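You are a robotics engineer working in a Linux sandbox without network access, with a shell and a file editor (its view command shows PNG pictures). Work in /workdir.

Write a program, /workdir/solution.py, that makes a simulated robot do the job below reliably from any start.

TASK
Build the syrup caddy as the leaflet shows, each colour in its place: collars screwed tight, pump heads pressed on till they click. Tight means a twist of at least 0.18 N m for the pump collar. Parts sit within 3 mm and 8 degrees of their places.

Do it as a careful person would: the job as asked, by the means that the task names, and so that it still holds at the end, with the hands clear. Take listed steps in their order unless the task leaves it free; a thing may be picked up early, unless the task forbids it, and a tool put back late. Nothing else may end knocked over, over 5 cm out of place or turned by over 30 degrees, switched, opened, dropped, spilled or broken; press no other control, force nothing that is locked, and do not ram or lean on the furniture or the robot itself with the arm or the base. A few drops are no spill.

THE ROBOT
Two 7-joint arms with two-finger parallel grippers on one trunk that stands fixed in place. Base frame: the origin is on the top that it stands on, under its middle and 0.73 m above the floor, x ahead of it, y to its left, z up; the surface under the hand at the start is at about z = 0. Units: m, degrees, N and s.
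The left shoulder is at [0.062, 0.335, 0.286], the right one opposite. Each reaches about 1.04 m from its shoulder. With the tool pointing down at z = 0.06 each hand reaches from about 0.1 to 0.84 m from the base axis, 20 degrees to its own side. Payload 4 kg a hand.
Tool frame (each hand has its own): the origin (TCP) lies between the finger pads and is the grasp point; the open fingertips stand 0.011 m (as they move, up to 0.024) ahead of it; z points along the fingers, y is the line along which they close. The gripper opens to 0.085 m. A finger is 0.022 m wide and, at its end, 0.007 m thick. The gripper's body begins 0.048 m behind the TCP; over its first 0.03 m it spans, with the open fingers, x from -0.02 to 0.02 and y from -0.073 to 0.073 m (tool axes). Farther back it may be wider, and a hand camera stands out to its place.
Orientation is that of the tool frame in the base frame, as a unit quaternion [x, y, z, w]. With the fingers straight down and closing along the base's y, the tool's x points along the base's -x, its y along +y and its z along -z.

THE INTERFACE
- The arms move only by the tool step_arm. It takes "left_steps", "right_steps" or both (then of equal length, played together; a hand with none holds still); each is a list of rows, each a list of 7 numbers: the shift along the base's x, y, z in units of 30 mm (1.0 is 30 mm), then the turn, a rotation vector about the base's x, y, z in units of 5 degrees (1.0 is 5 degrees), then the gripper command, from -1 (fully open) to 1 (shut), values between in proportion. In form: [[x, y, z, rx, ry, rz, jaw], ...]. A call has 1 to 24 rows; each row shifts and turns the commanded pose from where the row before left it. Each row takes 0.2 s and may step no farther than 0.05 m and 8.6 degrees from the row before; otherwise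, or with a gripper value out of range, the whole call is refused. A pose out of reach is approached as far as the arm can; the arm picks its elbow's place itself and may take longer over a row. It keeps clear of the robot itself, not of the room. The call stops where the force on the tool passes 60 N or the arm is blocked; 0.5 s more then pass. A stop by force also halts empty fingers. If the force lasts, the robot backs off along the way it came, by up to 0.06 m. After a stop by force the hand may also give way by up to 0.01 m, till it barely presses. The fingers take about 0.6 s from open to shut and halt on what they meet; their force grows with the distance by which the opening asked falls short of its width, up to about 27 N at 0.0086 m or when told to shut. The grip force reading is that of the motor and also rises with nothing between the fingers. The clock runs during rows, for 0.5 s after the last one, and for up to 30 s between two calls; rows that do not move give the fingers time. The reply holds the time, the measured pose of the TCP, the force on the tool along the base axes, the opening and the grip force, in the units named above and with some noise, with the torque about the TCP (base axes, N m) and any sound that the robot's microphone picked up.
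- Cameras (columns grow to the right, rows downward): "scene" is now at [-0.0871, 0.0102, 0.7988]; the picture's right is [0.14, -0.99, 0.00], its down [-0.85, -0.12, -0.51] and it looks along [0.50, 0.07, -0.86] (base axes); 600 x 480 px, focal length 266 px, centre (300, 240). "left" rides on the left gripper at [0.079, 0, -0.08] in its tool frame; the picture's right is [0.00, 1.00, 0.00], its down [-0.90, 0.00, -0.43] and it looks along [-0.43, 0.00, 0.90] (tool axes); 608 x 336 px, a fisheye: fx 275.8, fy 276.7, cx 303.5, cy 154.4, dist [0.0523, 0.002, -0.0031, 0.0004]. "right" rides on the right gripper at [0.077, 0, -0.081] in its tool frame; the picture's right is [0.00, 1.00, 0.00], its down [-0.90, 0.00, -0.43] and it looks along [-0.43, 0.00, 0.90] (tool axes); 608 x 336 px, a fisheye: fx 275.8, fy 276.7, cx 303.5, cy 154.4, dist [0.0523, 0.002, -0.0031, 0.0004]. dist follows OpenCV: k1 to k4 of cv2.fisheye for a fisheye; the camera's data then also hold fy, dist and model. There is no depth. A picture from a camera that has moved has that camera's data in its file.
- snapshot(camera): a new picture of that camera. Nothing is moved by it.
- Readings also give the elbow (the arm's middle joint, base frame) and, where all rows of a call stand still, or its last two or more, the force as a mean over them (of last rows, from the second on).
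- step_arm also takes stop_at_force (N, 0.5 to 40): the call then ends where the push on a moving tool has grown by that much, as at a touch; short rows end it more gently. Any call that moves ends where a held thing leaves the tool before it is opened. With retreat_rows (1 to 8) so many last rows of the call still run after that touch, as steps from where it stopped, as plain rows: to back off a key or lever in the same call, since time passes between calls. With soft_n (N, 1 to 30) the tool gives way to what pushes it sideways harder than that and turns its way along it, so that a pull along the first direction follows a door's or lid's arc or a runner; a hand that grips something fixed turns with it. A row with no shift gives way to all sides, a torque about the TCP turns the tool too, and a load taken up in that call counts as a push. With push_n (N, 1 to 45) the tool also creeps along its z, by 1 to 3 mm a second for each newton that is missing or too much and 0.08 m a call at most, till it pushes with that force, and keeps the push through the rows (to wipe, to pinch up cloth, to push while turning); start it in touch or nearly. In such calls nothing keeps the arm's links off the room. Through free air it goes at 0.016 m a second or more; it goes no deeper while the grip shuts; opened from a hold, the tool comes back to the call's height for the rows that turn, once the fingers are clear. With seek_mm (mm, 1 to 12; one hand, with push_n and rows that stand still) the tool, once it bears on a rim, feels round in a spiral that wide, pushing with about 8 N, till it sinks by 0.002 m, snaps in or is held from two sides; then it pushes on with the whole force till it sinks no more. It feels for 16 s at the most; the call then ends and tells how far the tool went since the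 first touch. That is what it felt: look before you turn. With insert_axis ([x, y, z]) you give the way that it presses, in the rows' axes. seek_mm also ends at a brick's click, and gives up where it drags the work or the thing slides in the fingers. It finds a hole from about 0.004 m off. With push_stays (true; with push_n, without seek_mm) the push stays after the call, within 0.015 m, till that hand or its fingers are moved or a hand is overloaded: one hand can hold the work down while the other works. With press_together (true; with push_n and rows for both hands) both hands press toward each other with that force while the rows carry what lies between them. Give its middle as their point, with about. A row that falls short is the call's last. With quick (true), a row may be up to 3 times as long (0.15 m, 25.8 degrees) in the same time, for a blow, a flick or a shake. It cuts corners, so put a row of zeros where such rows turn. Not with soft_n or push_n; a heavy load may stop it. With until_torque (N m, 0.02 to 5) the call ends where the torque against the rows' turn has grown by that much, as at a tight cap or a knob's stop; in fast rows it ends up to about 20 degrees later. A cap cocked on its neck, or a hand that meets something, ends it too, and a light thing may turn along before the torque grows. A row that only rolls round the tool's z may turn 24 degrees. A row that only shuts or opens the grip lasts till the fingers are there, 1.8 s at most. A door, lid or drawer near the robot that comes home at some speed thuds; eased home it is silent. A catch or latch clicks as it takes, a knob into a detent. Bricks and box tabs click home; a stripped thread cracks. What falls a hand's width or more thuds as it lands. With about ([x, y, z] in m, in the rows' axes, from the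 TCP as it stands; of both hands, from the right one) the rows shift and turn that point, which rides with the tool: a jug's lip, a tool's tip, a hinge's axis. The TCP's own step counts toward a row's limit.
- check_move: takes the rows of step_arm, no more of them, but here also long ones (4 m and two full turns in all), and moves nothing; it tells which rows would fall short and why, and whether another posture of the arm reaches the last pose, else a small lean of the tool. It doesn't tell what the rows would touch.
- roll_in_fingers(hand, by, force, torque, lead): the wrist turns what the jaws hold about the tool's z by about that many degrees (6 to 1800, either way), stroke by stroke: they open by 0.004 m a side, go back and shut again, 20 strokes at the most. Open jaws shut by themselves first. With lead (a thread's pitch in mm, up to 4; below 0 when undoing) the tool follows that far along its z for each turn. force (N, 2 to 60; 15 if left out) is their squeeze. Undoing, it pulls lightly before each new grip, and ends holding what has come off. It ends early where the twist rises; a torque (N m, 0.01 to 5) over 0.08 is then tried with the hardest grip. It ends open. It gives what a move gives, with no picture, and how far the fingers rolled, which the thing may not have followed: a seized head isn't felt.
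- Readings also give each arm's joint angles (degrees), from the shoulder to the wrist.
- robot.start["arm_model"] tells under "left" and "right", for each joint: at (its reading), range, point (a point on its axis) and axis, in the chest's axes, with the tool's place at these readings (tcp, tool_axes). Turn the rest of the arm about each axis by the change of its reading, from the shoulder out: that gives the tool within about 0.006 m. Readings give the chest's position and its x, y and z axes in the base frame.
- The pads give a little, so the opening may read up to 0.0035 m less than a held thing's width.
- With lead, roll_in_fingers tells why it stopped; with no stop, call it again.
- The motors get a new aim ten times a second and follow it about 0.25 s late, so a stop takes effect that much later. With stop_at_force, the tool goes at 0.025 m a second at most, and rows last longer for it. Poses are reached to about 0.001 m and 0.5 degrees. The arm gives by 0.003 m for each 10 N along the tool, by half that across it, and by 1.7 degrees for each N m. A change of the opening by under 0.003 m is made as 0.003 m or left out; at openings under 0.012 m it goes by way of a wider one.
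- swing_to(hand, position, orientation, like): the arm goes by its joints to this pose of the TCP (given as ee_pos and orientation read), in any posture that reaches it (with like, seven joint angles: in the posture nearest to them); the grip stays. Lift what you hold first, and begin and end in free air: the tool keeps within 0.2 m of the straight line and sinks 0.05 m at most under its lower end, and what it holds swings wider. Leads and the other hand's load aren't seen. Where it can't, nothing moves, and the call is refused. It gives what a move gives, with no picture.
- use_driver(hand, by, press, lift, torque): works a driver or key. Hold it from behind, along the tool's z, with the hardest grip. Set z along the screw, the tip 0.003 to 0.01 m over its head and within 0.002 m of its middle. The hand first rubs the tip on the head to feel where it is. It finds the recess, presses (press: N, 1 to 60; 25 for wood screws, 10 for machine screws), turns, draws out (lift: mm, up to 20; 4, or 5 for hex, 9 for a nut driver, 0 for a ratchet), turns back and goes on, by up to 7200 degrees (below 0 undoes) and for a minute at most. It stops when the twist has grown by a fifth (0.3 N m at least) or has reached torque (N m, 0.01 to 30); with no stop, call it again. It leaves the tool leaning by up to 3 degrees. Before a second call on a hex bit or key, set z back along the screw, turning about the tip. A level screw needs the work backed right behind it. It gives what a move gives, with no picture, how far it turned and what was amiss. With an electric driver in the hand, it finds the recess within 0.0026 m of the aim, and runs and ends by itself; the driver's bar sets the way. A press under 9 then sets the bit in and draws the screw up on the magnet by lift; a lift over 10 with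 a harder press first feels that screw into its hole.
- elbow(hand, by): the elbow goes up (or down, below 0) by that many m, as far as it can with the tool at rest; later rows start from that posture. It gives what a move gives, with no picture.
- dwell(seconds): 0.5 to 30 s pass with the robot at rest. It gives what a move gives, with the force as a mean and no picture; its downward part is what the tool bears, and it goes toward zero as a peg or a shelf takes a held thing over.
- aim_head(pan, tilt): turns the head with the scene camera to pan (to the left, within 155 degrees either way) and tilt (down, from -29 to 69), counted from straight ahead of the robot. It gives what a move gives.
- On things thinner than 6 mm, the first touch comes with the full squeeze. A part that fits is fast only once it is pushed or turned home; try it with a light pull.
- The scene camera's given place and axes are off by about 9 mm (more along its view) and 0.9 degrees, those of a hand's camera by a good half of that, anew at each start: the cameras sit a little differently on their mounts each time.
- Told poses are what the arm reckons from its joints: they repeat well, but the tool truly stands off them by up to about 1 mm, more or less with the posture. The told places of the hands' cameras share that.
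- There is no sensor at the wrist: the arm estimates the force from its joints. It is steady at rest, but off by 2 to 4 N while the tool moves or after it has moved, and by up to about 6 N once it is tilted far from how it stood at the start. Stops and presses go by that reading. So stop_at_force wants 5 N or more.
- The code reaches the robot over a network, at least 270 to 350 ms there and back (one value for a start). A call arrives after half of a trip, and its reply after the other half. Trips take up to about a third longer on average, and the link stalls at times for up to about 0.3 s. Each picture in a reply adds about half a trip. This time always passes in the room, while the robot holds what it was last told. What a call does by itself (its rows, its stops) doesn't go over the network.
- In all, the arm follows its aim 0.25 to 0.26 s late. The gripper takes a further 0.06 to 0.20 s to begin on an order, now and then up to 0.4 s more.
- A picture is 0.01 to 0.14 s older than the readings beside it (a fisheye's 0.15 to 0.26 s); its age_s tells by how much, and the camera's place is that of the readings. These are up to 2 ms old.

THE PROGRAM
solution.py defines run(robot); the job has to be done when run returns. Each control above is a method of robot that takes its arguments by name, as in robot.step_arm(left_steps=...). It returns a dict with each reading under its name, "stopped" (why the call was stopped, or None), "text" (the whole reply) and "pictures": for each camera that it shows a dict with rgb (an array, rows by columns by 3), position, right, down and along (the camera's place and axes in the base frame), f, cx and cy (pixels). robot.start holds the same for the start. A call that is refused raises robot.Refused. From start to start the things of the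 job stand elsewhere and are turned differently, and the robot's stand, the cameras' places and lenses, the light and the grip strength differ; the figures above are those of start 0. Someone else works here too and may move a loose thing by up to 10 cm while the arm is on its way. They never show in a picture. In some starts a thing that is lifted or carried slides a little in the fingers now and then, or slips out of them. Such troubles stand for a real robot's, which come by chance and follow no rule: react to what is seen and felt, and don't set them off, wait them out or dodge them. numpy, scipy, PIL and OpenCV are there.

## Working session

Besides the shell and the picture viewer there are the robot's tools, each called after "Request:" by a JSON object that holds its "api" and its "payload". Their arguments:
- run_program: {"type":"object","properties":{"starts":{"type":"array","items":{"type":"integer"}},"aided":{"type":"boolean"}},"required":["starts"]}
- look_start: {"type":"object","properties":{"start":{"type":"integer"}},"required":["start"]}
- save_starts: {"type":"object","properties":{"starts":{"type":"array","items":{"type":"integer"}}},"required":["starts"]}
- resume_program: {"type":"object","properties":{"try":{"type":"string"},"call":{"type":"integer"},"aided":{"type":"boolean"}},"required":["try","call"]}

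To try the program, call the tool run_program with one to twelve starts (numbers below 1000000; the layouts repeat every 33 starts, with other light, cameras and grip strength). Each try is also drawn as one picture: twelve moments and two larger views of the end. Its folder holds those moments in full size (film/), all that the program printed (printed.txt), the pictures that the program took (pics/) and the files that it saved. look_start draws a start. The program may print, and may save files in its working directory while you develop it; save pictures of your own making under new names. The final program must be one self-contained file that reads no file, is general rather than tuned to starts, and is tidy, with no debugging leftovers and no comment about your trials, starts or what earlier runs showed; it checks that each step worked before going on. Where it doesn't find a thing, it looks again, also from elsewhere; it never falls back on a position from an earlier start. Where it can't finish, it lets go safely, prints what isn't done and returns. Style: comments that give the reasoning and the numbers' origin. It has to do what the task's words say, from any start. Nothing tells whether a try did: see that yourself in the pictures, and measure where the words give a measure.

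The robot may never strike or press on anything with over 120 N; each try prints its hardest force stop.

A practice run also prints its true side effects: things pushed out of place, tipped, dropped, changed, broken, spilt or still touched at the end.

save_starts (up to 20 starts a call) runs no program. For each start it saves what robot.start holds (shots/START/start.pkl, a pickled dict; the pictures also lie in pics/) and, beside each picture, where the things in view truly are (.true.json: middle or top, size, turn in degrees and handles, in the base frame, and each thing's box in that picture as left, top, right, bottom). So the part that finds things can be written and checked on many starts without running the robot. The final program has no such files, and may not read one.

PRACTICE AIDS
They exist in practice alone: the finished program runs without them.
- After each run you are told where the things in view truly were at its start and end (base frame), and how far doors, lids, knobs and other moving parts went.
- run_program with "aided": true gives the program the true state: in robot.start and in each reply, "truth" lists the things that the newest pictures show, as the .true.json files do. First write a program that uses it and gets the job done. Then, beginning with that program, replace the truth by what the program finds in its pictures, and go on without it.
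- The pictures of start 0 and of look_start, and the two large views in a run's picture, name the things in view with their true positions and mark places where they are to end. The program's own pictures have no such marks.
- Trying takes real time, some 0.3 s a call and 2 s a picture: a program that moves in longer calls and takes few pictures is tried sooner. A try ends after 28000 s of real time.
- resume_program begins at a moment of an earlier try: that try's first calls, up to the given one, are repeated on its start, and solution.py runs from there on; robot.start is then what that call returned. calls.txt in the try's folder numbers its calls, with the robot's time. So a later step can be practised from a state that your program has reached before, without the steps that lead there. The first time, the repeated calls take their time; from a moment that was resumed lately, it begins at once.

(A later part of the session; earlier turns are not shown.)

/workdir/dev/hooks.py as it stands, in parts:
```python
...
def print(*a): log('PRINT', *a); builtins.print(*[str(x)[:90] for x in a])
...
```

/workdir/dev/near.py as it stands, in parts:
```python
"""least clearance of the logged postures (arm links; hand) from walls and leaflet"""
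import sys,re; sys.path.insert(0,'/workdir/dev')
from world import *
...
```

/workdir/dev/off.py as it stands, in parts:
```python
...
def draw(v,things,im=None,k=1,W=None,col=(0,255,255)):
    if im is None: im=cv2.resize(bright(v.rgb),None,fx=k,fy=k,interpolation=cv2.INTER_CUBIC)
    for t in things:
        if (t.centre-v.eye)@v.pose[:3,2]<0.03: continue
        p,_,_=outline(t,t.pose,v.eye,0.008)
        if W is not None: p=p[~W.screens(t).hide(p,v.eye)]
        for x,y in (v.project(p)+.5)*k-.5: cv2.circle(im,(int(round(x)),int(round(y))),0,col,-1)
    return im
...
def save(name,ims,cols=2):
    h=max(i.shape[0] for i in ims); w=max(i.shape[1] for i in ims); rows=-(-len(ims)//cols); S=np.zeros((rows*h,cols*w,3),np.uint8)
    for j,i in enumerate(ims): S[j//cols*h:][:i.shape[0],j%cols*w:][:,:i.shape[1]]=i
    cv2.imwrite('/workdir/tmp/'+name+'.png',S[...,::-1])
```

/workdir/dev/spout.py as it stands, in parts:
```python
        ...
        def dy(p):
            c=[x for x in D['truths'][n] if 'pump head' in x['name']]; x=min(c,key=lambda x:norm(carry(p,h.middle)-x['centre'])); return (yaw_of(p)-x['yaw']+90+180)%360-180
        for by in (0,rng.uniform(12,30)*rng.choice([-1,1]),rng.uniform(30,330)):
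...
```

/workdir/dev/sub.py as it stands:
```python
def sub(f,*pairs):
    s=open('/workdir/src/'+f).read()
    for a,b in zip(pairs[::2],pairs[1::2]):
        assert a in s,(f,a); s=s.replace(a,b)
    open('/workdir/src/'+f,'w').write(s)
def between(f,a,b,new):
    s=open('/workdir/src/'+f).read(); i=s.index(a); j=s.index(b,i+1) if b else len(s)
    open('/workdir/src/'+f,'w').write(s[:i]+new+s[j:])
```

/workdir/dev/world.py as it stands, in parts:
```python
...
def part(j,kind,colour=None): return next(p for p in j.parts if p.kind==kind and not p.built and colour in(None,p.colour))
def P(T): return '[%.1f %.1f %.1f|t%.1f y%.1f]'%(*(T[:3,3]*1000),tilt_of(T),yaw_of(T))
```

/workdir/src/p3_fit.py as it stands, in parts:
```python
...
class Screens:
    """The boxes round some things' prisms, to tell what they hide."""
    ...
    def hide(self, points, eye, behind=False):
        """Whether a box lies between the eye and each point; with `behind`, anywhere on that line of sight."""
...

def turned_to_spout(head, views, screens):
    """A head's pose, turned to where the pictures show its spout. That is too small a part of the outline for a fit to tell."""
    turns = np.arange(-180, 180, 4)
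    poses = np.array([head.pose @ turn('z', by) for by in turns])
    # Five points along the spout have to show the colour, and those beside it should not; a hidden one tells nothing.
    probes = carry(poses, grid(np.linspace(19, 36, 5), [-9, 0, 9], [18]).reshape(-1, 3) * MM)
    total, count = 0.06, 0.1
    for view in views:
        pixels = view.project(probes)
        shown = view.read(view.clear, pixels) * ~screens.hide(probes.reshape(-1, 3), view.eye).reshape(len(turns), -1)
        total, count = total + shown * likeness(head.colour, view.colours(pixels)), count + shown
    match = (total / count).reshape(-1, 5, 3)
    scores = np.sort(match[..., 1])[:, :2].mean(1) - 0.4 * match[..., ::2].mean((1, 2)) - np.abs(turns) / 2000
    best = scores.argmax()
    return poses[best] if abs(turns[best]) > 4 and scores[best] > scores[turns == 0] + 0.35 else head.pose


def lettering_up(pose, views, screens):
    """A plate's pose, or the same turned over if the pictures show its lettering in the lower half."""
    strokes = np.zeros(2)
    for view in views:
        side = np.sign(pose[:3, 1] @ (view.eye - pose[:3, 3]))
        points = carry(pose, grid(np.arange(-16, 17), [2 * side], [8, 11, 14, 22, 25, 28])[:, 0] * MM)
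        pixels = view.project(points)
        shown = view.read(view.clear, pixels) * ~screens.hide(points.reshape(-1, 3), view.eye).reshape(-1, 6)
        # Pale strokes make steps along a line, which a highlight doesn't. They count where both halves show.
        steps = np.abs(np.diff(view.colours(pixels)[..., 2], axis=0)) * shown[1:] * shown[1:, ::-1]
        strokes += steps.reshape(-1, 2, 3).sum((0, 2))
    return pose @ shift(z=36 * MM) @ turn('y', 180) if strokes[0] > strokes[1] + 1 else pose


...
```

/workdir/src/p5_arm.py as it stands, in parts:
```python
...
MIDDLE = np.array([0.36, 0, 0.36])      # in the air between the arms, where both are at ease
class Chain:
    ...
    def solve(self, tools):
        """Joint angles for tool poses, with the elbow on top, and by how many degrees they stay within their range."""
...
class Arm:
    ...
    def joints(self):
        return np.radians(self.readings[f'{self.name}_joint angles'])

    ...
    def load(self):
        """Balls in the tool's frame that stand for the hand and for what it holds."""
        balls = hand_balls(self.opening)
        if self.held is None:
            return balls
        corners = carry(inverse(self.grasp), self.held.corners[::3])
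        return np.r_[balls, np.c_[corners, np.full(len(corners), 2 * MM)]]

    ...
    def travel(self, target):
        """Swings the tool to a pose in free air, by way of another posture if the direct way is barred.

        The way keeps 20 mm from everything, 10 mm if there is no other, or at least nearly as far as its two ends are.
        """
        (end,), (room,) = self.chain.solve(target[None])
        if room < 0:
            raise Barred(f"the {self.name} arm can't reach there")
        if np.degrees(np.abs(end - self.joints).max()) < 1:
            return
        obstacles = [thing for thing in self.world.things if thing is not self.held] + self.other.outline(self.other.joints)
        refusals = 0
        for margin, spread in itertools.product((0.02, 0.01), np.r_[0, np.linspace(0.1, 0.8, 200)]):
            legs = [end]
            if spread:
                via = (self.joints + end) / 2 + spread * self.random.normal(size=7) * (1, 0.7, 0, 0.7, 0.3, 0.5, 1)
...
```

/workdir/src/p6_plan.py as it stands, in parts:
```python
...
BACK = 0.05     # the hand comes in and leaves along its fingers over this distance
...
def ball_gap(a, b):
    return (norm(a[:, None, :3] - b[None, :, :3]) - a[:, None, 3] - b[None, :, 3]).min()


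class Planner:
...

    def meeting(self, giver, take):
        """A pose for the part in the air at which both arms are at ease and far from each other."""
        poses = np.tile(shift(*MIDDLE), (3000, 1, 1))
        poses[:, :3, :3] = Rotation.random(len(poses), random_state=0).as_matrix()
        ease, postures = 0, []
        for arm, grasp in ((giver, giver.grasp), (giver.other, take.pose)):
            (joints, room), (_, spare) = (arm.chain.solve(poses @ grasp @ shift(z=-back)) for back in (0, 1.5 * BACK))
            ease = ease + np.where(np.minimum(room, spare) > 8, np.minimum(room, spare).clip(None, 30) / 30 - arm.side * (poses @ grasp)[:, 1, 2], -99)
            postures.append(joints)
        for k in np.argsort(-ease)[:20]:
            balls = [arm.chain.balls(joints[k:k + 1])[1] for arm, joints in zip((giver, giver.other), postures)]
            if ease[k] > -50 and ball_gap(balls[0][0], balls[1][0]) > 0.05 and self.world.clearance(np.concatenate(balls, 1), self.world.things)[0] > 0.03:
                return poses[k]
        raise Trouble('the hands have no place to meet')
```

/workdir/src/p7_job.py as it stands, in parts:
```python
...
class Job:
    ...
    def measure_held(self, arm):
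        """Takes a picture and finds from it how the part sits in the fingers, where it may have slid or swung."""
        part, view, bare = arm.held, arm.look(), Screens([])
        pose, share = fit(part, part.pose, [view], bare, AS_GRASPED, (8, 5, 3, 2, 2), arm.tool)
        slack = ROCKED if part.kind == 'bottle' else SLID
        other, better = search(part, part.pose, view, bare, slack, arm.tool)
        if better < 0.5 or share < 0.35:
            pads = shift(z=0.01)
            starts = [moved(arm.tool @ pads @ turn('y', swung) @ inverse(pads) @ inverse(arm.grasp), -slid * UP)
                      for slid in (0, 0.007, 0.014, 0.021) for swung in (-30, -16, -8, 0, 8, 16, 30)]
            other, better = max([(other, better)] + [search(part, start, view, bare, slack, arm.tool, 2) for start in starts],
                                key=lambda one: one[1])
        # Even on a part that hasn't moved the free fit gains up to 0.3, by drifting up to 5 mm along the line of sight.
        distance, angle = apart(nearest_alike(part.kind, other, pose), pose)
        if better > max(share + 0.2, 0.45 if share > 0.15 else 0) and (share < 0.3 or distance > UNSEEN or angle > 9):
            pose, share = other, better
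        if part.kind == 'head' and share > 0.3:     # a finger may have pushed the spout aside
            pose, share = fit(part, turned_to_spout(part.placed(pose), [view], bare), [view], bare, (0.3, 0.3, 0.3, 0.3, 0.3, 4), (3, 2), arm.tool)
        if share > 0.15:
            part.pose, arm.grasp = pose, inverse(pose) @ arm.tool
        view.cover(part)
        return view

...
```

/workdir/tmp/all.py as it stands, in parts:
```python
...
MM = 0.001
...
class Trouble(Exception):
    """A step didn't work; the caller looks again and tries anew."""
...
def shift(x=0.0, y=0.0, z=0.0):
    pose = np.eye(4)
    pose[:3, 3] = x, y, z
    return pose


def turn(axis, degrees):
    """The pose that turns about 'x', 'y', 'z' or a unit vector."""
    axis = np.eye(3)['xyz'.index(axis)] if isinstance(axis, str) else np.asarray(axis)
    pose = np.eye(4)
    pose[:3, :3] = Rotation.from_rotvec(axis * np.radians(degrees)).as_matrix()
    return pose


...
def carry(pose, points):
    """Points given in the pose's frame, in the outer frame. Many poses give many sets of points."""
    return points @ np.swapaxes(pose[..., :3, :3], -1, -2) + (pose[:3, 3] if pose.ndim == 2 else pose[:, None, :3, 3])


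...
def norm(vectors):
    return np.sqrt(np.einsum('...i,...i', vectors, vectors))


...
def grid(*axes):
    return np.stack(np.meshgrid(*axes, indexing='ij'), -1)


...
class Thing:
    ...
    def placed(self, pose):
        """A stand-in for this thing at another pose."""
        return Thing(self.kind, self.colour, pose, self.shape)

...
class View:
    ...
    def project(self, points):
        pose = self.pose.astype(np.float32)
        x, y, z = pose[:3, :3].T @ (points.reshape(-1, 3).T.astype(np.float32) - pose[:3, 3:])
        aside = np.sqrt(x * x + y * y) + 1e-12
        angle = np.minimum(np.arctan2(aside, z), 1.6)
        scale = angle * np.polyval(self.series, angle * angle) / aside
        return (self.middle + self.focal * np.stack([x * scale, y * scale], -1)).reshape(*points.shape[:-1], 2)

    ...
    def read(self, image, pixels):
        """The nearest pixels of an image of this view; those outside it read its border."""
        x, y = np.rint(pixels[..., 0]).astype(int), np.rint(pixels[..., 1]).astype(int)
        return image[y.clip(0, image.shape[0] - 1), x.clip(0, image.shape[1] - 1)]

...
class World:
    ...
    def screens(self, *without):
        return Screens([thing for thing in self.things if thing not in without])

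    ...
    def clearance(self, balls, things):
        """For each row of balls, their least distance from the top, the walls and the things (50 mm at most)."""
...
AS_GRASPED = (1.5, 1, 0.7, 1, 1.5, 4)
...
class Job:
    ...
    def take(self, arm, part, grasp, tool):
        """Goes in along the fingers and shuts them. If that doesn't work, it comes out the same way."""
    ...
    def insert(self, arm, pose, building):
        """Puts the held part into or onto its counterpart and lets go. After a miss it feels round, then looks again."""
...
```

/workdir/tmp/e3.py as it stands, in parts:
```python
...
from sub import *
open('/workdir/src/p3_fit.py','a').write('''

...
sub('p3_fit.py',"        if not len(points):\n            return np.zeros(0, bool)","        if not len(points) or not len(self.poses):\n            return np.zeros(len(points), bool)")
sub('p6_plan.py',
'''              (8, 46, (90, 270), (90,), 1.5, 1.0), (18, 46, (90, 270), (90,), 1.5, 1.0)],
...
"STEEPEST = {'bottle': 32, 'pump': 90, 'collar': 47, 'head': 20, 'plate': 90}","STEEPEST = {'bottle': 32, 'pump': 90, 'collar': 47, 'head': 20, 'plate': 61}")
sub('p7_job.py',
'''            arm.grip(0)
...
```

```bash
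cd /workdir && W=170 sh dev/L 019_start136 555 600 ' fit | search | sw ' | tail -16; echo; W=170 sh dev/L 019_start136 1715 1790 ' fit | search | sw ' | head -32
```

```text
573 = lower (right [372.7 -135.5 22.6|t0.4 y3.6] 0.096 8) -> None high 61.5
581 195 st r {2, 'push_n': 8, 'seek_mm': 6, 'insert_axis': [0, 0, -1]} [368.2 -124.3 182.0|t167.4 y-32.6] F [2.4, 0.5, 1.4] w 0.0115 stopped in row 2 (right hand): it san
581 = feel_in (8 6) -> right joints allow a turn about the tool's z of: [180.0, -320.0] | the right tool went since the first touch: [0.0066, -0.0005, -0.0281] | stopped 
584 196 st r {12} [360.3 -124.4 252.6|t168.5 y-33.2] F [-0.5, -0.5, 1.7] w 0.0115 
584 ! insert (right [373.1 -135.1 22.6|t0.4 y3.6] True) the white pump doesn't go in
584 ! build_in (white pump) the white pump doesn't go in
584 PRINT Trying again: the white pump doesn't go in.
584 > get_rid (right)
585 197 st r {2} [360.8 -124.4 300.8|t168.6 y-33.2] F [-0.2, -0.6, 1.0] w 0.0115 
585 = measure_held (right) -> v62 [373.3 -135.5 174.5|t0.4 y3.6] ERR[-5.3  1.7 -2.5] true t27 y-81.0 inhand [-8.7 0.9 127.1|t168.4 y-37.5]
585 = to_go_on (right) -> (stage [342.9 -257.4 9.4|t0.0 y-62.8]) 
585 > set_down (right [342.9 -257.4 9.4|t0.0 y-62.8])
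585 > insert (right [342.9 -257.4 9.4|t0.0 y-62.8] False)
594 199 sw r [347.9 -241.4 300.5|t168.4 y-99.8] F [1.1, -1.2, 2.4] w 0.0115 
597 200 st r {9, sf: 12} [347.7 -240.9 246.0|t168.3 y-99.8] F [-0.9, -1.9, 0.9] w 0.0115 
597 = measure_held (right) -> v63 [336.2 -297.2 129.8|t30.5 y-75.2] ERR[-1.7  0.3 -2.7] true t27 y-148.0 inhand [32.6 1.5 125.5|t161.3 y-22.6]

1726 548 st r {2, 'push_n': 20, 'seek_mm': 4, 'insert_axis': [0, 0, -1]} [381.3 -136.6 195.7|t160.4 y-10.8] F [0.0, 2.0, 9.8] w 0.0275 
1726 = feel_in (20 4) -> right joints allow a turn about the tool's z of: [200.0, -280.0] | the right tool went since the first touch: [0.0003, -0.0001, 0.0] | stops so f
1728 549 st r {5} [380.1 -136.4 203.9|t160.5 y-9.9] F [-0.1, 2.4, 0.1] w 0.0275 
1729 550 st r {2} [381.3 -137.2 208.0|t159.9 y-10.7] F [-0.2, 2.4, 1.5] w 0.0275 
1729 = sticks (right) -> False 
1731 552 st r {4, sf: 12} [380.1 -136.5 231.2|t160.4 y-10.4] F [0.3, 3.7, 0.6] w 0.0275 
1731 = measure_held (right) -> v155 [373.4 -135.9 196.5|t0.6 y-176.7] ERR[-2.6 -0.5 -0.1] true t1 y-86.0 inhand [5.3 0.6 34.9|t160.0 y165.5]
1731 = measure_seat (ginger head v155) -> [373.2 -136.6 151.9|t0.3 y-176.2] caddy [350.6 -48.5 0.8|t0.3 y-86.2] ERR[-1.5  0.5  0.3] true t0 y-86.0
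1735 554 st r {5, sf: 12} [380.3 -137.8 202.1|t160.5 y-9.7] F [1.1, 3.5, 0.9] w 0.0275 
1736 555 st r {8, sf: 6} [381.1 -137.2 195.9|t160.5 y-9.8] F [1.1, 2.8, 0.2] w 0.0275 stopped in row 6 (right hand): the force on the tool changed by as much as was asked
1738 556 st r {5, sf: 6} [380.9 -137.6 195.8|t159.9 y-9.7] F [1.3, 3.0, 2.0] w 0.0275 stopped in row 3 (right hand): the force on the tool changed by as much as was asked
1738 = lower (right [373.2 -136.6 151.9|t0.3 y-176.2] 0.01 6) -> None high 9.3
1755 557 st r {2, 'push_n': 20, 'seek_mm': 6, 'insert_axis': [0, 0, -1]} [380.8 -143.4 196.5|t160.0 y-9.5] F [0.8, 4.4, 8.4] w 0.0275 
1755 = feel_in (20 6) -> right joints allow a turn about the tool's z of: [200.0, -280.0] | the right tool went since the first touch: [-0.0004, -0.0062, 0.0008] | stops 
1757 558 st r {5} [379.7 -144.6 205.9|t160.0 y-9.5] F [-0.9, 3.4, 1.3] w 0.0275 
1758 559 st r {2} [381.3 -143.0 207.3|t160.0 y-9.5] F [-0.2, 2.9, -0.1] w 0.0275 
1758 = sticks (right) -> False 
1758 ! insert (right [372.4 -136.1 151.9|t0.3 y-176.3] True) the ginger head doesn't go in
1758 ! build_in (ginger head) the ginger head doesn't go in
1758 PRINT Trying again: the ginger head doesn't go in.
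1758 > get_rid (right)
1760 561 st r {1} [380.4 -143.2 223.8|t160.0 y-9.5] F [-0.9, 3.4, 1.6] w 0.0275 
1760 = measure_held (right) -> v157 [373.3 -142.2 189.3|t0.6 y-176.1] ERR[-2.6 -0.2  0.8] true t1 y-86.0 inhand [5.1 0.9 34.9|t160.2 y165.5]
1760 = to_go_on (right) -> (stage [210.0 -80.0 0.0|t0.0 y-120.0]) 
1760 > set_down (right [210.0 -80.0 0.0|t0.0 y-120.0])
1770 563 sw r [214.2 -74.3 223.7|t160.2 y46.6] F [-0.6, 2.4, 1.6] w 0.0275 
1777 564 st r {24, sf: 12} [214.3 -74.0 81.7|t160.4 y46.4] F [-1.8, 3.0, 2.3] w 0.0275 
1779 565 st r {3, sf: 12} [214.0 -74.9 63.6|t160.4 y46.3] F [-1.2, 0.4, 1.4] w 0.0275 
1779 = measure_held (right) -> v158 [208.9 -79.8 29.2|t0.4 y-120.0] ERR[-1.7 -2.1 -0.3] true t0 y-30.0 inhand [4.9 -0.1 34.8|t160.0 y165.4]
1781 567 st r {4, sf: 12} [215.6 -74.5 44.9|t160.2 y46.4] F [-1.1, 3.8, 1.0] w 0.0275 
1783 568 st r {6, sf: 6} [215.1 -75.1 34.9|t159.7 y46.4] F [-1.4, 1.0, 2.8] w 0.0275 stopped in row 6 (right hand): the force on the tool changed by as much as was asked;
1783 = lower (right [210.0 -80.0 0.0|t0.0 y-120.0] 0.004 6) -> None high 0.6
```

```bash
cd /workdir && W=180 sh dev/L 019_start136 1895 2030 ' fit | search | sw |build_in|look_at' | head -42; echo;  W=180 sh dev/L 019_start136 1195 1320 ' fit | search | sw |build_in|look_at' | head -44
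```

```text
1899 608 st l {24, sf: 12} [172.5 -408.8 84.3|t159.8 y65.7] F [-0.3, 1.2, -2.8] w 0.036 
1899 = confirm (lime head v170) -> True [163.7 -429.2 23.1|t179.9 y-50.5] ERR[-0.   0.7 -0.4] true t180 y-140.0
1904 610 st l {1} [172.0 -406.3 83.6|t160.1 y69.7] F [-1.1, 0.0, -2.4] w 0.036 
1907 611 st l {13, sf: 9} [166.8 -423.4 34.6|t160.0 y69.7] F [0.8, 2.1, -2.3] w 0.036 
1908 612 st l {1, sf: 9} [166.5 -423.0 36.5|t160.1 y69.1] F [1.8, 1.3, -2.8] w 0.036 
1909 613 st l {1, sf: 9} [166.7 -423.0 36.3|t160.0 y69.9] F [1.4, 1.4, -2.7] w 0.036 
1910 614 st l {1} [166.5 -423.0 36.2|t160.0 y69.9] F [1.3, 1.4, -2.6] w 0.0211 
1914 615 st l {11} [166.3 -422.4 238.0|t160.0 y69.9] F [0.8, 1.3, -1.1] w 0.0211 
1914 = measure_held (left) -> v171 [163.9 -429.8 225.1|t179.7 y-98.9] ERR[-10.2  -3.6  -0.4] true t180 y-141.0 inhand [-2.9 0.4 14.8|t20.0 y167.9]
1914 = to_go_on (left) -> (pass G(1, 340, 15)) 
1914 > hand_over (left G(1, 340, 15))
1922 617 sw l [312.9 -141.8 260.7|t116.8 y-2.3] F [1.1, -0.4, -1.9] w 0.0211 
1922 618 sw l [312.9 -141.8 260.7|t116.8 y-2.3] F [1.1, -0.4, -1.9] w 0.0211 
1927 619 sw l [357.4 -34.3 309.9|t86.2 y-29.6] F [0.4, 2.3, -3.9] w 0.0211 
1930 620 sw l [362.6 14.2 355.1|t76.8 y-2.4] F [-1.1, 3.1, -5.5] w 0.0211 
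1930 = measure_held (left) -> v172 [360.4 0.1 360.2|t81.9 y-164.4] ERR[-7.7 -3.7 -5.1] true t81 y-157.0 inhand [-2.7 1.1 14.9|t19.7 y167.6]
1932 622 st r {1} [350.3 -309.9 659.9|t145.1 y0.0] F [-0.7, -0.2, 1.1] w 0.0413 
1937 623 sw r [366.2 -108.8 382.3|t102.4 y-1.9] F [-2.4, 4.5, -5.8] w 0.0413 
1942 624 st r {19, sf: 9} [366.7 -43.1 369.1|t101.9 y-2.2] F [-0.2, 2.5, -4.8] w 0.0413 stopped in row 19 (right hand): the force on the tool changed by as much as was asked; the c
1943 625 st r {1} [366.4 -43.0 369.2|t101.9 y-2.4] F [0.7, 3.1, -4.5] w 0.0416 
1945 626 st r {5} [366.6 -109.2 381.9|t102.4 y-1.9] F [-2.0, 3.8, -4.4] w 0.0413 
1945 ! hand_over (left G(1, 340, 15)) the right hand was stopped: stopped in row 19 (right hand): the force on the tool changed by as much as was asked; the commanded pose now lies
1945 PRINT Trying again: the right hand was stopped: stopped in row 19 (right hand): the force on the tool changed by as much as was asked; the commanded pose now lies on the row's
1945 = to_go_on (left) -> (pass G(1, 20, 195)) 
1945 > hand_over (left G(1, 20, 195))
1950 627 sw r [350.0 -310.0 660.2|t145.1 y-0.2] F [-1.4, -1.4, -0.9] w 0.0413 
1951 628 sw l [362.8 14.5 354.7|t76.9 y-2.1] F [0.3, 2.4, -4.6] w 0.0211 
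1951 = measure_held (left) -> v173 [360.9 0.3 360.0|t81.4 y-160.0] ERR[ -8.5  -4.9 -11.4] true t81 y-157.0 inhand [-2.5 1.4 15.0|t19.2 y-161.9]
1954 630 st r {1} [350.2 -309.9 659.8|t145.2 y-0.0] F [-1.4, -1.4, -0.8] w 0.0413 
1959 631 sw r [367.8 -110.2 367.2|t92.8 y-178.4] F [-2.1, 3.1, -6.6] w 0.0413 
1964 632 st r {19, sf: 9} [366.8 -39.5 363.9|t92.6 y-178.6] F [-0.7, 1.8, -5.2] w 0.0416 stopped in row 19 (right hand): the force on the tool changed by as much as was asked; the 
1965 633 st r {1} [366.1 -39.8 364.0|t92.6 y-178.6] F [0.7, 1.7, -5.0] w 0.0416 
1967 634 st r {5} [366.9 -110.3 367.0|t93.3 y-178.2] F [-0.7, 2.4, -5.2] w 0.0413 
1967 ! hand_over (left G(1, 20, 195)) the right hand was stopped: stopped in row 19 (right hand): the force on the tool changed by as much as was asked; the commanded pose now lies
1967 PRINT Trying again: the right hand was stopped: stopped in row 19 (right hand): the force on the tool changed by as much as was asked; the commanded pose now lies on the row's
1967 > get_rid (left)
1967 = measure_held (left) -> v174 [360.6 0.5 360.9|t81.3 y-159.9] ERR[ -9.7  -7.6 -10.6] true t80 y-156.0 inhand [-3.9 1.5 17.4|t19.2 y-161.5]
1967 ! to_go_on (left) no way was found to get the lime head to its place
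1975 636 sw r [349.4 -310.1 659.7|t144.8 y0.1] F [-2.7, -1.7, -0.6] w 0.0413 
1979 637 sw l [116.0 -1.1 244.4|t114.5 y-64.2] F [-0.8, 0.3, -0.5] w 0.0211 
1982 638 sw l [150.3 -39.7 242.0|t165.1 y-59.9] F [-2.7, -0.1, -1.0] w 0.0211 
1988 639 st l {24, sf: 12} [150.0 -39.8 102.3|t165.1 y-59.9] F [-2.1, -0.1, -2.7] w 0.0211 

1211 381 roll_in_fingers l {'by': 1200, 'force': 20, 'torque': 0.28, 'lead': 3} [361.3 40.1 137.5|t179.7 y-175.4] F [-0.8, 0.2, 0.1] w 0.0536 the twist at the wrist rose to the tor
1213 382 st l {4} [360.8 40.4 188.1|t179.7 y-175.4] F [-0.8, -0.7, -1.1] w 0.0504 
1213 = measure_seat (black collar v117) -> [360.6 40.7 106.9|t0.3 y-86.1] caddy [352.0 -48.4 0.8|t0.3 y-86.1] ERR[-0.1  0.6  0.3] true t0 y-86.0
1213 = check (black collar v117) -> None [361.5 40.9 106.3|t0.1 y-86.3] ERR[-0.5  0.9  0.8] true t0 y85.0
1213 CK 10 call 383
1213 = to_pick (black collar) -> (right G(1, 20, 0)) 
1216 384 st r {1} [349.9 -310.1 659.8|t145.2 y-0.2] F [-1.2, -0.9, -1.7] w 0.0493 
1217 385 st l {1} [360.6 40.3 209.5|t179.7 y-175.4] F [-1.1, 0.7, -1.1] w 0.0504 
1223 386 sw l [350.5 310.4 660.1|t145.1 y-0.3] F [0.4, 0.2, -1.2] w 0.0504 
1228 387 sw r [600.8 -33.1 423.9|t163.2 y-41.6] F [-0.1, 0.5, -1.1] w 0.0493 
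1231 388 sw r [234.3 379.9 210.4|t160.1 y-57.4] F [1.1, 2.7, 0.8] w 0.0493 
1238 390 st r {23, sf: 12} [235.2 380.0 77.1|t160.1 y-57.3] F [0.5, 3.0, -0.5] w 0.0493 
1238 = confirm (black collar v119) -> True [220.4 400.9 0.0|t0.5 y2.6] ERR[-1.5  0.9 -0.5] true t0 y73.0
1242 392 st r {1} [233.1 379.7 77.2|t159.4 y-57.3] F [-1.3, 2.4, 0.8] w 0.0493 
1246 393 st r {13, sf: 9} [224.0 394.1 30.5|t159.4 y-57.3] F [1.2, 1.9, 2.3] w 0.0493 
1248 394 st r {1} [224.4 394.1 31.3|t159.4 y-57.3] F [2.1, 2.6, 1.3] w 0.0352 
1249 395 st r {10} [224.1 393.8 111.5|t159.4 y-57.3] F [2.0, 1.9, -0.2] w 0.0 stopped in row 5 (right hand): the held thing left the tool; the commanded pose is now the measured on
1249 PRINT Trying again: the black collar slipped out of the fingers.
1249 CK 11 call 395
1249 > find (black collar)
1251 396 st r {3} [223.4 393.0 213.3|t159.5 y-57.3] F [-0.7, 1.7, -0.8] w 0.0 
1254 397 sw r [587.8 -34.8 449.0|t160.6 y-46.7] F [-1.6, -0.1, 0.0] w 0.0 
1259 398 sw r [349.9 -310.2 660.1|t144.8 y-0.1] F [-0.6, -3.5, -1.1] w 0.0 
1263 399 sw l [199.6 285.7 210.8|t150.0 y-100.0] F [-2.1, -0.5, 0.1] w 0.0504 
1267 401 sw l [329.7 361.3 209.9|t150.0 y-20.1] F [-1.1, -0.3, -0.3] w 0.0504 
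1276 403 sw l [233.6 325.1 210.8|t160.1 y99.7] F [-1.2, 0.3, -2.3] w 0.0504 
1276 = recognise (black collar True [0.2199 0.4005 0.0107]) -> 0.4851 [213.6 364.4 -0.3|t0.0 y1.1] ERR[-0.4 -2.6 -4.8] true t165 y-104.0
1276 = to_pick (black collar) -> (right G(1, 340, 0)) 
1282 405 st r {1} [350.3 -310.2 660.1|t144.8 y-0.2] F [-0.5, -1.6, -1.5] w 0.0504 
1290 406 sw l [349.4 309.8 660.0|t145.2 y-0.1] F [-1.1, -0.2, -3.0] w 0.0504 
1294 407 sw r [214.0 340.5 210.2|t159.9 y91.1] F [-1.0, 1.6, 1.1] w 0.0504 
1300 409 st r {23, sf: 12} [214.0 340.0 77.1|t160.3 y91.0] F [-0.6, 2.8, 0.5] w 0.0504 
1300 = confirm (black collar v124) -> True [213.1 367.2 21.0|t179.9 y148.9] ERR[-0.9  0.2 -4.5] true t165 y-104.0
1300 = to_pick (black collar) -> (right G(1, 160, 0)) 
1305 411 st r {1} [214.0 340.0 77.4|t160.3 y91.0] F [-0.7, 2.7, 0.4] w 0.0504 
1307 413 st r {1, sf: 12} [213.2 343.0 76.9|t160.1 y89.0] F [1.4, 1.6, -1.4] w 0.0504 
1307 = confirm (black collar v126) -> True [213.1 367.0 21.1|t179.9 y148.9] ERR[-0.9  0.  -4.4] true t165 y-104.0
1310 415 st r {1} [212.0 343.3 77.4|t159.8 y88.7] F [0.9, 1.2, 0.2] w 0.0504 
1313 416 st r {13, sf: 9} [213.4 360.0 30.2|t160.1 y89.1] F [-0.8, 1.4, 0.0] w 0.0504 
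1315 417 st r {1} [213.5 359.8 29.5|t160.1 y89.1] F [-0.9, 1.1, -0.1] w 0.0352 
1318 418 st r {10} [213.4 359.8 219.2|t160.0 y88.9] F [-0.5, 1.2, -2.0] w 0.0 stopped in row 10 (right hand): the held thing left the tool; the commanded pose is now the measured o
1318 PRINT Trying again: the black collar slipped out of the fingers.
1318 CK 12 call 418
1318 > find (black collar)
```

```bash
cd /workdir && cat > tmp/e.py <<'E'
import sys; sys.path.insert(0,'/workdir/dev')
from sub import *
between('p6_plan.py','    def meeting(',None,'''    def meeting(self, giver, take):
        """A pose for the part in the air at which both arms are at ease and far from each other and from the room."""
        # With its hand level and drawn back, the left arm reaches 0.44 m to the side; the wall has to be well beyond.
        poses = np.tile(shift(*MIDDLE) @ shift(y=min(0, self.world.walls[1] - 0.52)), (3000, 1, 1))
        poses[:, :3, :3] = Rotation.random(len(poses), random_state=0).as_matrix()
        arms, ease, postures = (giver, giver.other), 0, []
        for arm, grasp in zip(arms, (giver.grasp, take.pose)):
            (near, room), (back, spare) = (arm.chain.solve(poses @ grasp @ shift(z=-by)) for by in (0, 1.5 * BACK))
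            room, outward = np.minimum(room, spare), arm.side * (poses @ grasp)[:, 1, 2]
            ease = ease + np.where(room > 8, room.clip(None, 30) / 30 - outward, -99)
            postures.append(np.stack([near, back], 1))
        for k in np.argsort(-ease)[:40]:
            balls = [arm.chain.balls(joints[k])[1] for arm, joints in zip(arms, postures)]
            clear = self.world.clearance(np.concatenate(balls), self.world.things).min()
            if ease[k] > -50 and ball_gap(balls[0][0], balls[1][0]) > 0.05 and clear > 0.03:
                return poses[k]
        raise Trouble('the hands have no place to meet')
''')
sub('p5_arm.py','''        if room < 0:
            raise Barred''','''        if room < 0 or self.world.clearance(self.chain.balls(end[None])[1], [])[0] < 0:
            raise Barred''')
sub('p3_fit.py','''    total, count = 0.06, 0.1
    for view in views:
        pixels = view.project(probes)
        shown = view.read(view.clear, pixels) * ~screens.hide(probes.reshape(-1, 3), view.eye).reshape(len(turns), -1)
''','''    body = Screens([Thing('head', pose=head.pose, shape=head.shape[:3])], -MM)
    total, count = 0.06, 0.1
    for view in views:
        pixels = view.project(probes)
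        hidden = screens.hide(probes.reshape(-1, 3), view.eye) | body.hide(probes.reshape(-1, 3), view.eye)
        shown = view.read(view.clear, pixels) * ~hidden.reshape(len(turns), -1)
''')
E
cp src/p3_fit.py tmp/p3_before.py; python3 tmp/e.py; cat > tmp/a.py <<'E'
import sys; sys.path.insert(0,'/workdir/dev')
from world import *
import re
ns=dict(vars(M)); s=open('/workdir/tmp/p3_before.py').read(); exec(s[s.index('def turned_to_spout'):s.index('def lettering_up')],ns); old=ns['turned_to_spout']
bare=Screens([]); n=0; tally={}
for d in sorted(glob.glob('/workdir/runs/01[6789]_*'))[int(sys.argv[1])::2]:
    D=load(d[14:]); seen=set()
    for f in D['fits']:
        if f[1]!='head' or f[0] in seen or not D['truths'][f[0]] or not f[6] or tuple(f[6][0])!=AS_GRASPED: continue
        seen.add(f[0]); v=D['V'][f[0]]; h=Thing('head',f[2],f[4])
        c=[x for x in D['truths'][f[0]] if 'pump head' in x['name']]
        if not c or f[5]<.3: continue
        e=lambda T:min(1000*norm(carry(T,np.array([.013,0,.0115]))-x['centre']) for x in c)
        for off in (0,30):
            g=h.placed(f[4]@turn('z',off)); a,b=e(old(g,[v],bare)),e(turned_to_spout(g,[v],bare))
            if e(f[4])>5: continue
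            k=(off,a<e(f[4])+2,b<e(f[4])+2); tally[k]=tally.get(k,0)+1
            if off==0 and not(k[1] and k[2]): print(d[14:],f[0],P(f[4]),'%.1f old %.1f new %.1f'%(e(f[4]),a,b))
print(tally)
E
(OMP_NUM_THREADS=1 python3 tmp/a.py 0 > tmp/o0 2>&1 & OMP_NUM_THREADS=1 python3 tmp/a.py 1 > tmp/o1 2>&1; wait); tail -n 12 tmp/o0 tmp/o1
```

```text
==> tmp/o0 <==
018_start108 156 [601.0 -301.0 202.6|t0.6 y-124.1] 1.6 old 16.0 new 16.0
018_start77 142 [188.0 2.1 211.4|t76.8 y-161.7] 1.3 old 4.4 new 24.4
019_start136 171 [163.8 -429.8 225.1|t179.7 y-51.1] 1.0 old 10.9 new 1.0
{(0, np.True_, np.True_): 120, (30, np.True_, np.True_): 104, (30, np.False_, np.False_): 14, (30, np.True_, np.False_): 1, (0, np.False_, np.False_): 2, (30, np.False_, np.True_): 4, (0, np.False_, np.True_): 1}

==> tmp/o1 <==
017_start69 98 [384.0 -408.1 210.9|t76.1 y121.6] 3.0 old 12.6 new 23.6
019_start141 96 [598.8 -302.0 201.3|t0.3 y-125.1] 2.6 old 13.0 new 13.0
{(0, np.True_, np.True_): 100, (30, np.True_, np.True_): 87, (30, np.False_, np.False_): 15, (0, np.False_, np.False_): 2}
```

```bash
cd /workdir && cat > tmp/a2.py <<'E'
import sys; sys.path.insert(0,'/workdir/dev')
from world import *
ims=[]
for run,n in (('018_start108',156),('019_start141',96),('018_start77',142),('017_start69',98)):
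    D=load(run); f=[f for f in D['fits'] if f[0]==n and f[1]=='head'][0]; v=D['V'][n]; h=Thing('head',f[2],f[4])
    im=draw(v,[h],k=2); draw(v,[h.placed(turned_to_spout(h,[v],Screens([])))],im,2,col=(255,0,255)); ims.append(im[272:,330:900])
save('a',ims,2)
E
OMP_NUM_THREADS=1 python3 tmp/a2.py
```

```text
(no output)
```

View /workdir/tmp/a.png

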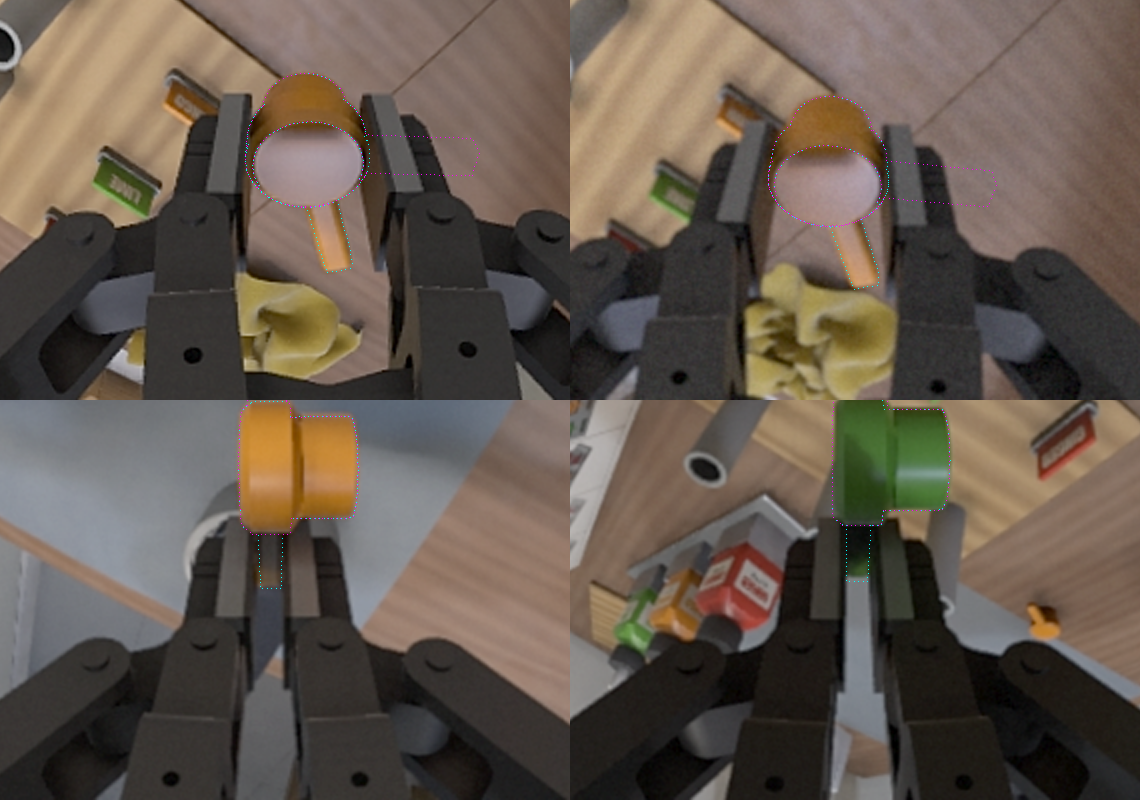

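```bash
cd /workdir && cat > tmp/e.py <<'E'
import sys; sys.path.insert(0,'/workdir/dev')
from sub import *
sub('p3_fit.py',"grid(np.linspace(19, 36, 5), [-9, 0, 9], [18])","grid(np.linspace(19, 36, 5), [-9, -3, 0, 3, 9], [17])",
'''    match = (total / count).reshape(-1, 5, 3)
    scores = np.sort(match[..., 1])[:, :2].mean(1) - 0.4 * match[..., ::2].mean((1, 2)) - np.abs(turns) / 2000
''','''    match = (total / count).reshape(-1, 5, 5)
    along = np.maximum(match[..., 2], 0.7 * match[..., 1:4].max(-1))        # a highlight may leave only its edges coloured
    scores = np.sort(along)[:, :2].mean(1) - 0.4 * match[..., ::4].mean((1, 2)) - np.abs(turns) / 2000
''')
sub('p7_job.py',"""        if part.kind == 'head' and share > 0.3:     # a finger""","""        if part.kind == 'head' and share > 0.3 and arm.width > 15 * MM:     # a finger""")
E
python3 tmp/e.py; sed -i 's/if not c or f\[5\]<.3: continue/if not c or f[5]<.3 or v.opening<.015: continue/' tmp/a.py; (OMP_NUM_THREADS=1 python3 tmp/a.py 0 > tmp/o0 2>&1 & OMP_NUM_THREADS=1 python3 tmp/a.py 1 > tmp/o1 2>&1; wait); tail -n 12 tmp/o0 tmp/o1 | sed 's/np.True_/T/g; s/np.False_/F/g'
```

```text
==> tmp/o0 <==
018_start108 156 [601.0 -301.0 202.6|t0.6 y-124.1] 1.6 old 16.0 new 1.6
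019_start136 171 [163.8 -429.8 225.1|t179.7 y-51.1] 1.0 old 10.9 new 1.0
{(0, T, T): 120, (30, T, T): 98, (30, F, F): 12, (30, T, F): 7, (30, F, T): 5, (0, F, T): 2}

==> tmp/o1 <==
017_start112 88 [197.5 -375.1 202.7|t0.4 y161.1] 3.0 old 3.0 new 23.4
019_start141 96 [598.8 -302.0 201.3|t0.3 y-125.1] 2.6 old 13.0 new 2.6
{(0, T, T): 99, (30, T, T): 85, (0, T, F): 1, (30, F, F): 14, (30, T, F): 2, (0, F, T): 1}
```

```bash
cd /workdir && wc -l src/*.py && ls runs | tail -5
```

```text
   138 src/p0_geometry.py
   119 src/p1_things.py
   135 src/p2_view.py
   283 src/p3_fit.py
   370 src/p4_world.py
   251 src/p5_arm.py
   292 src/p6_plan.py
   605 src/p7_job.py
  2193 total
019_start139
019_start140
019_start141
019_start142
019_start143
```

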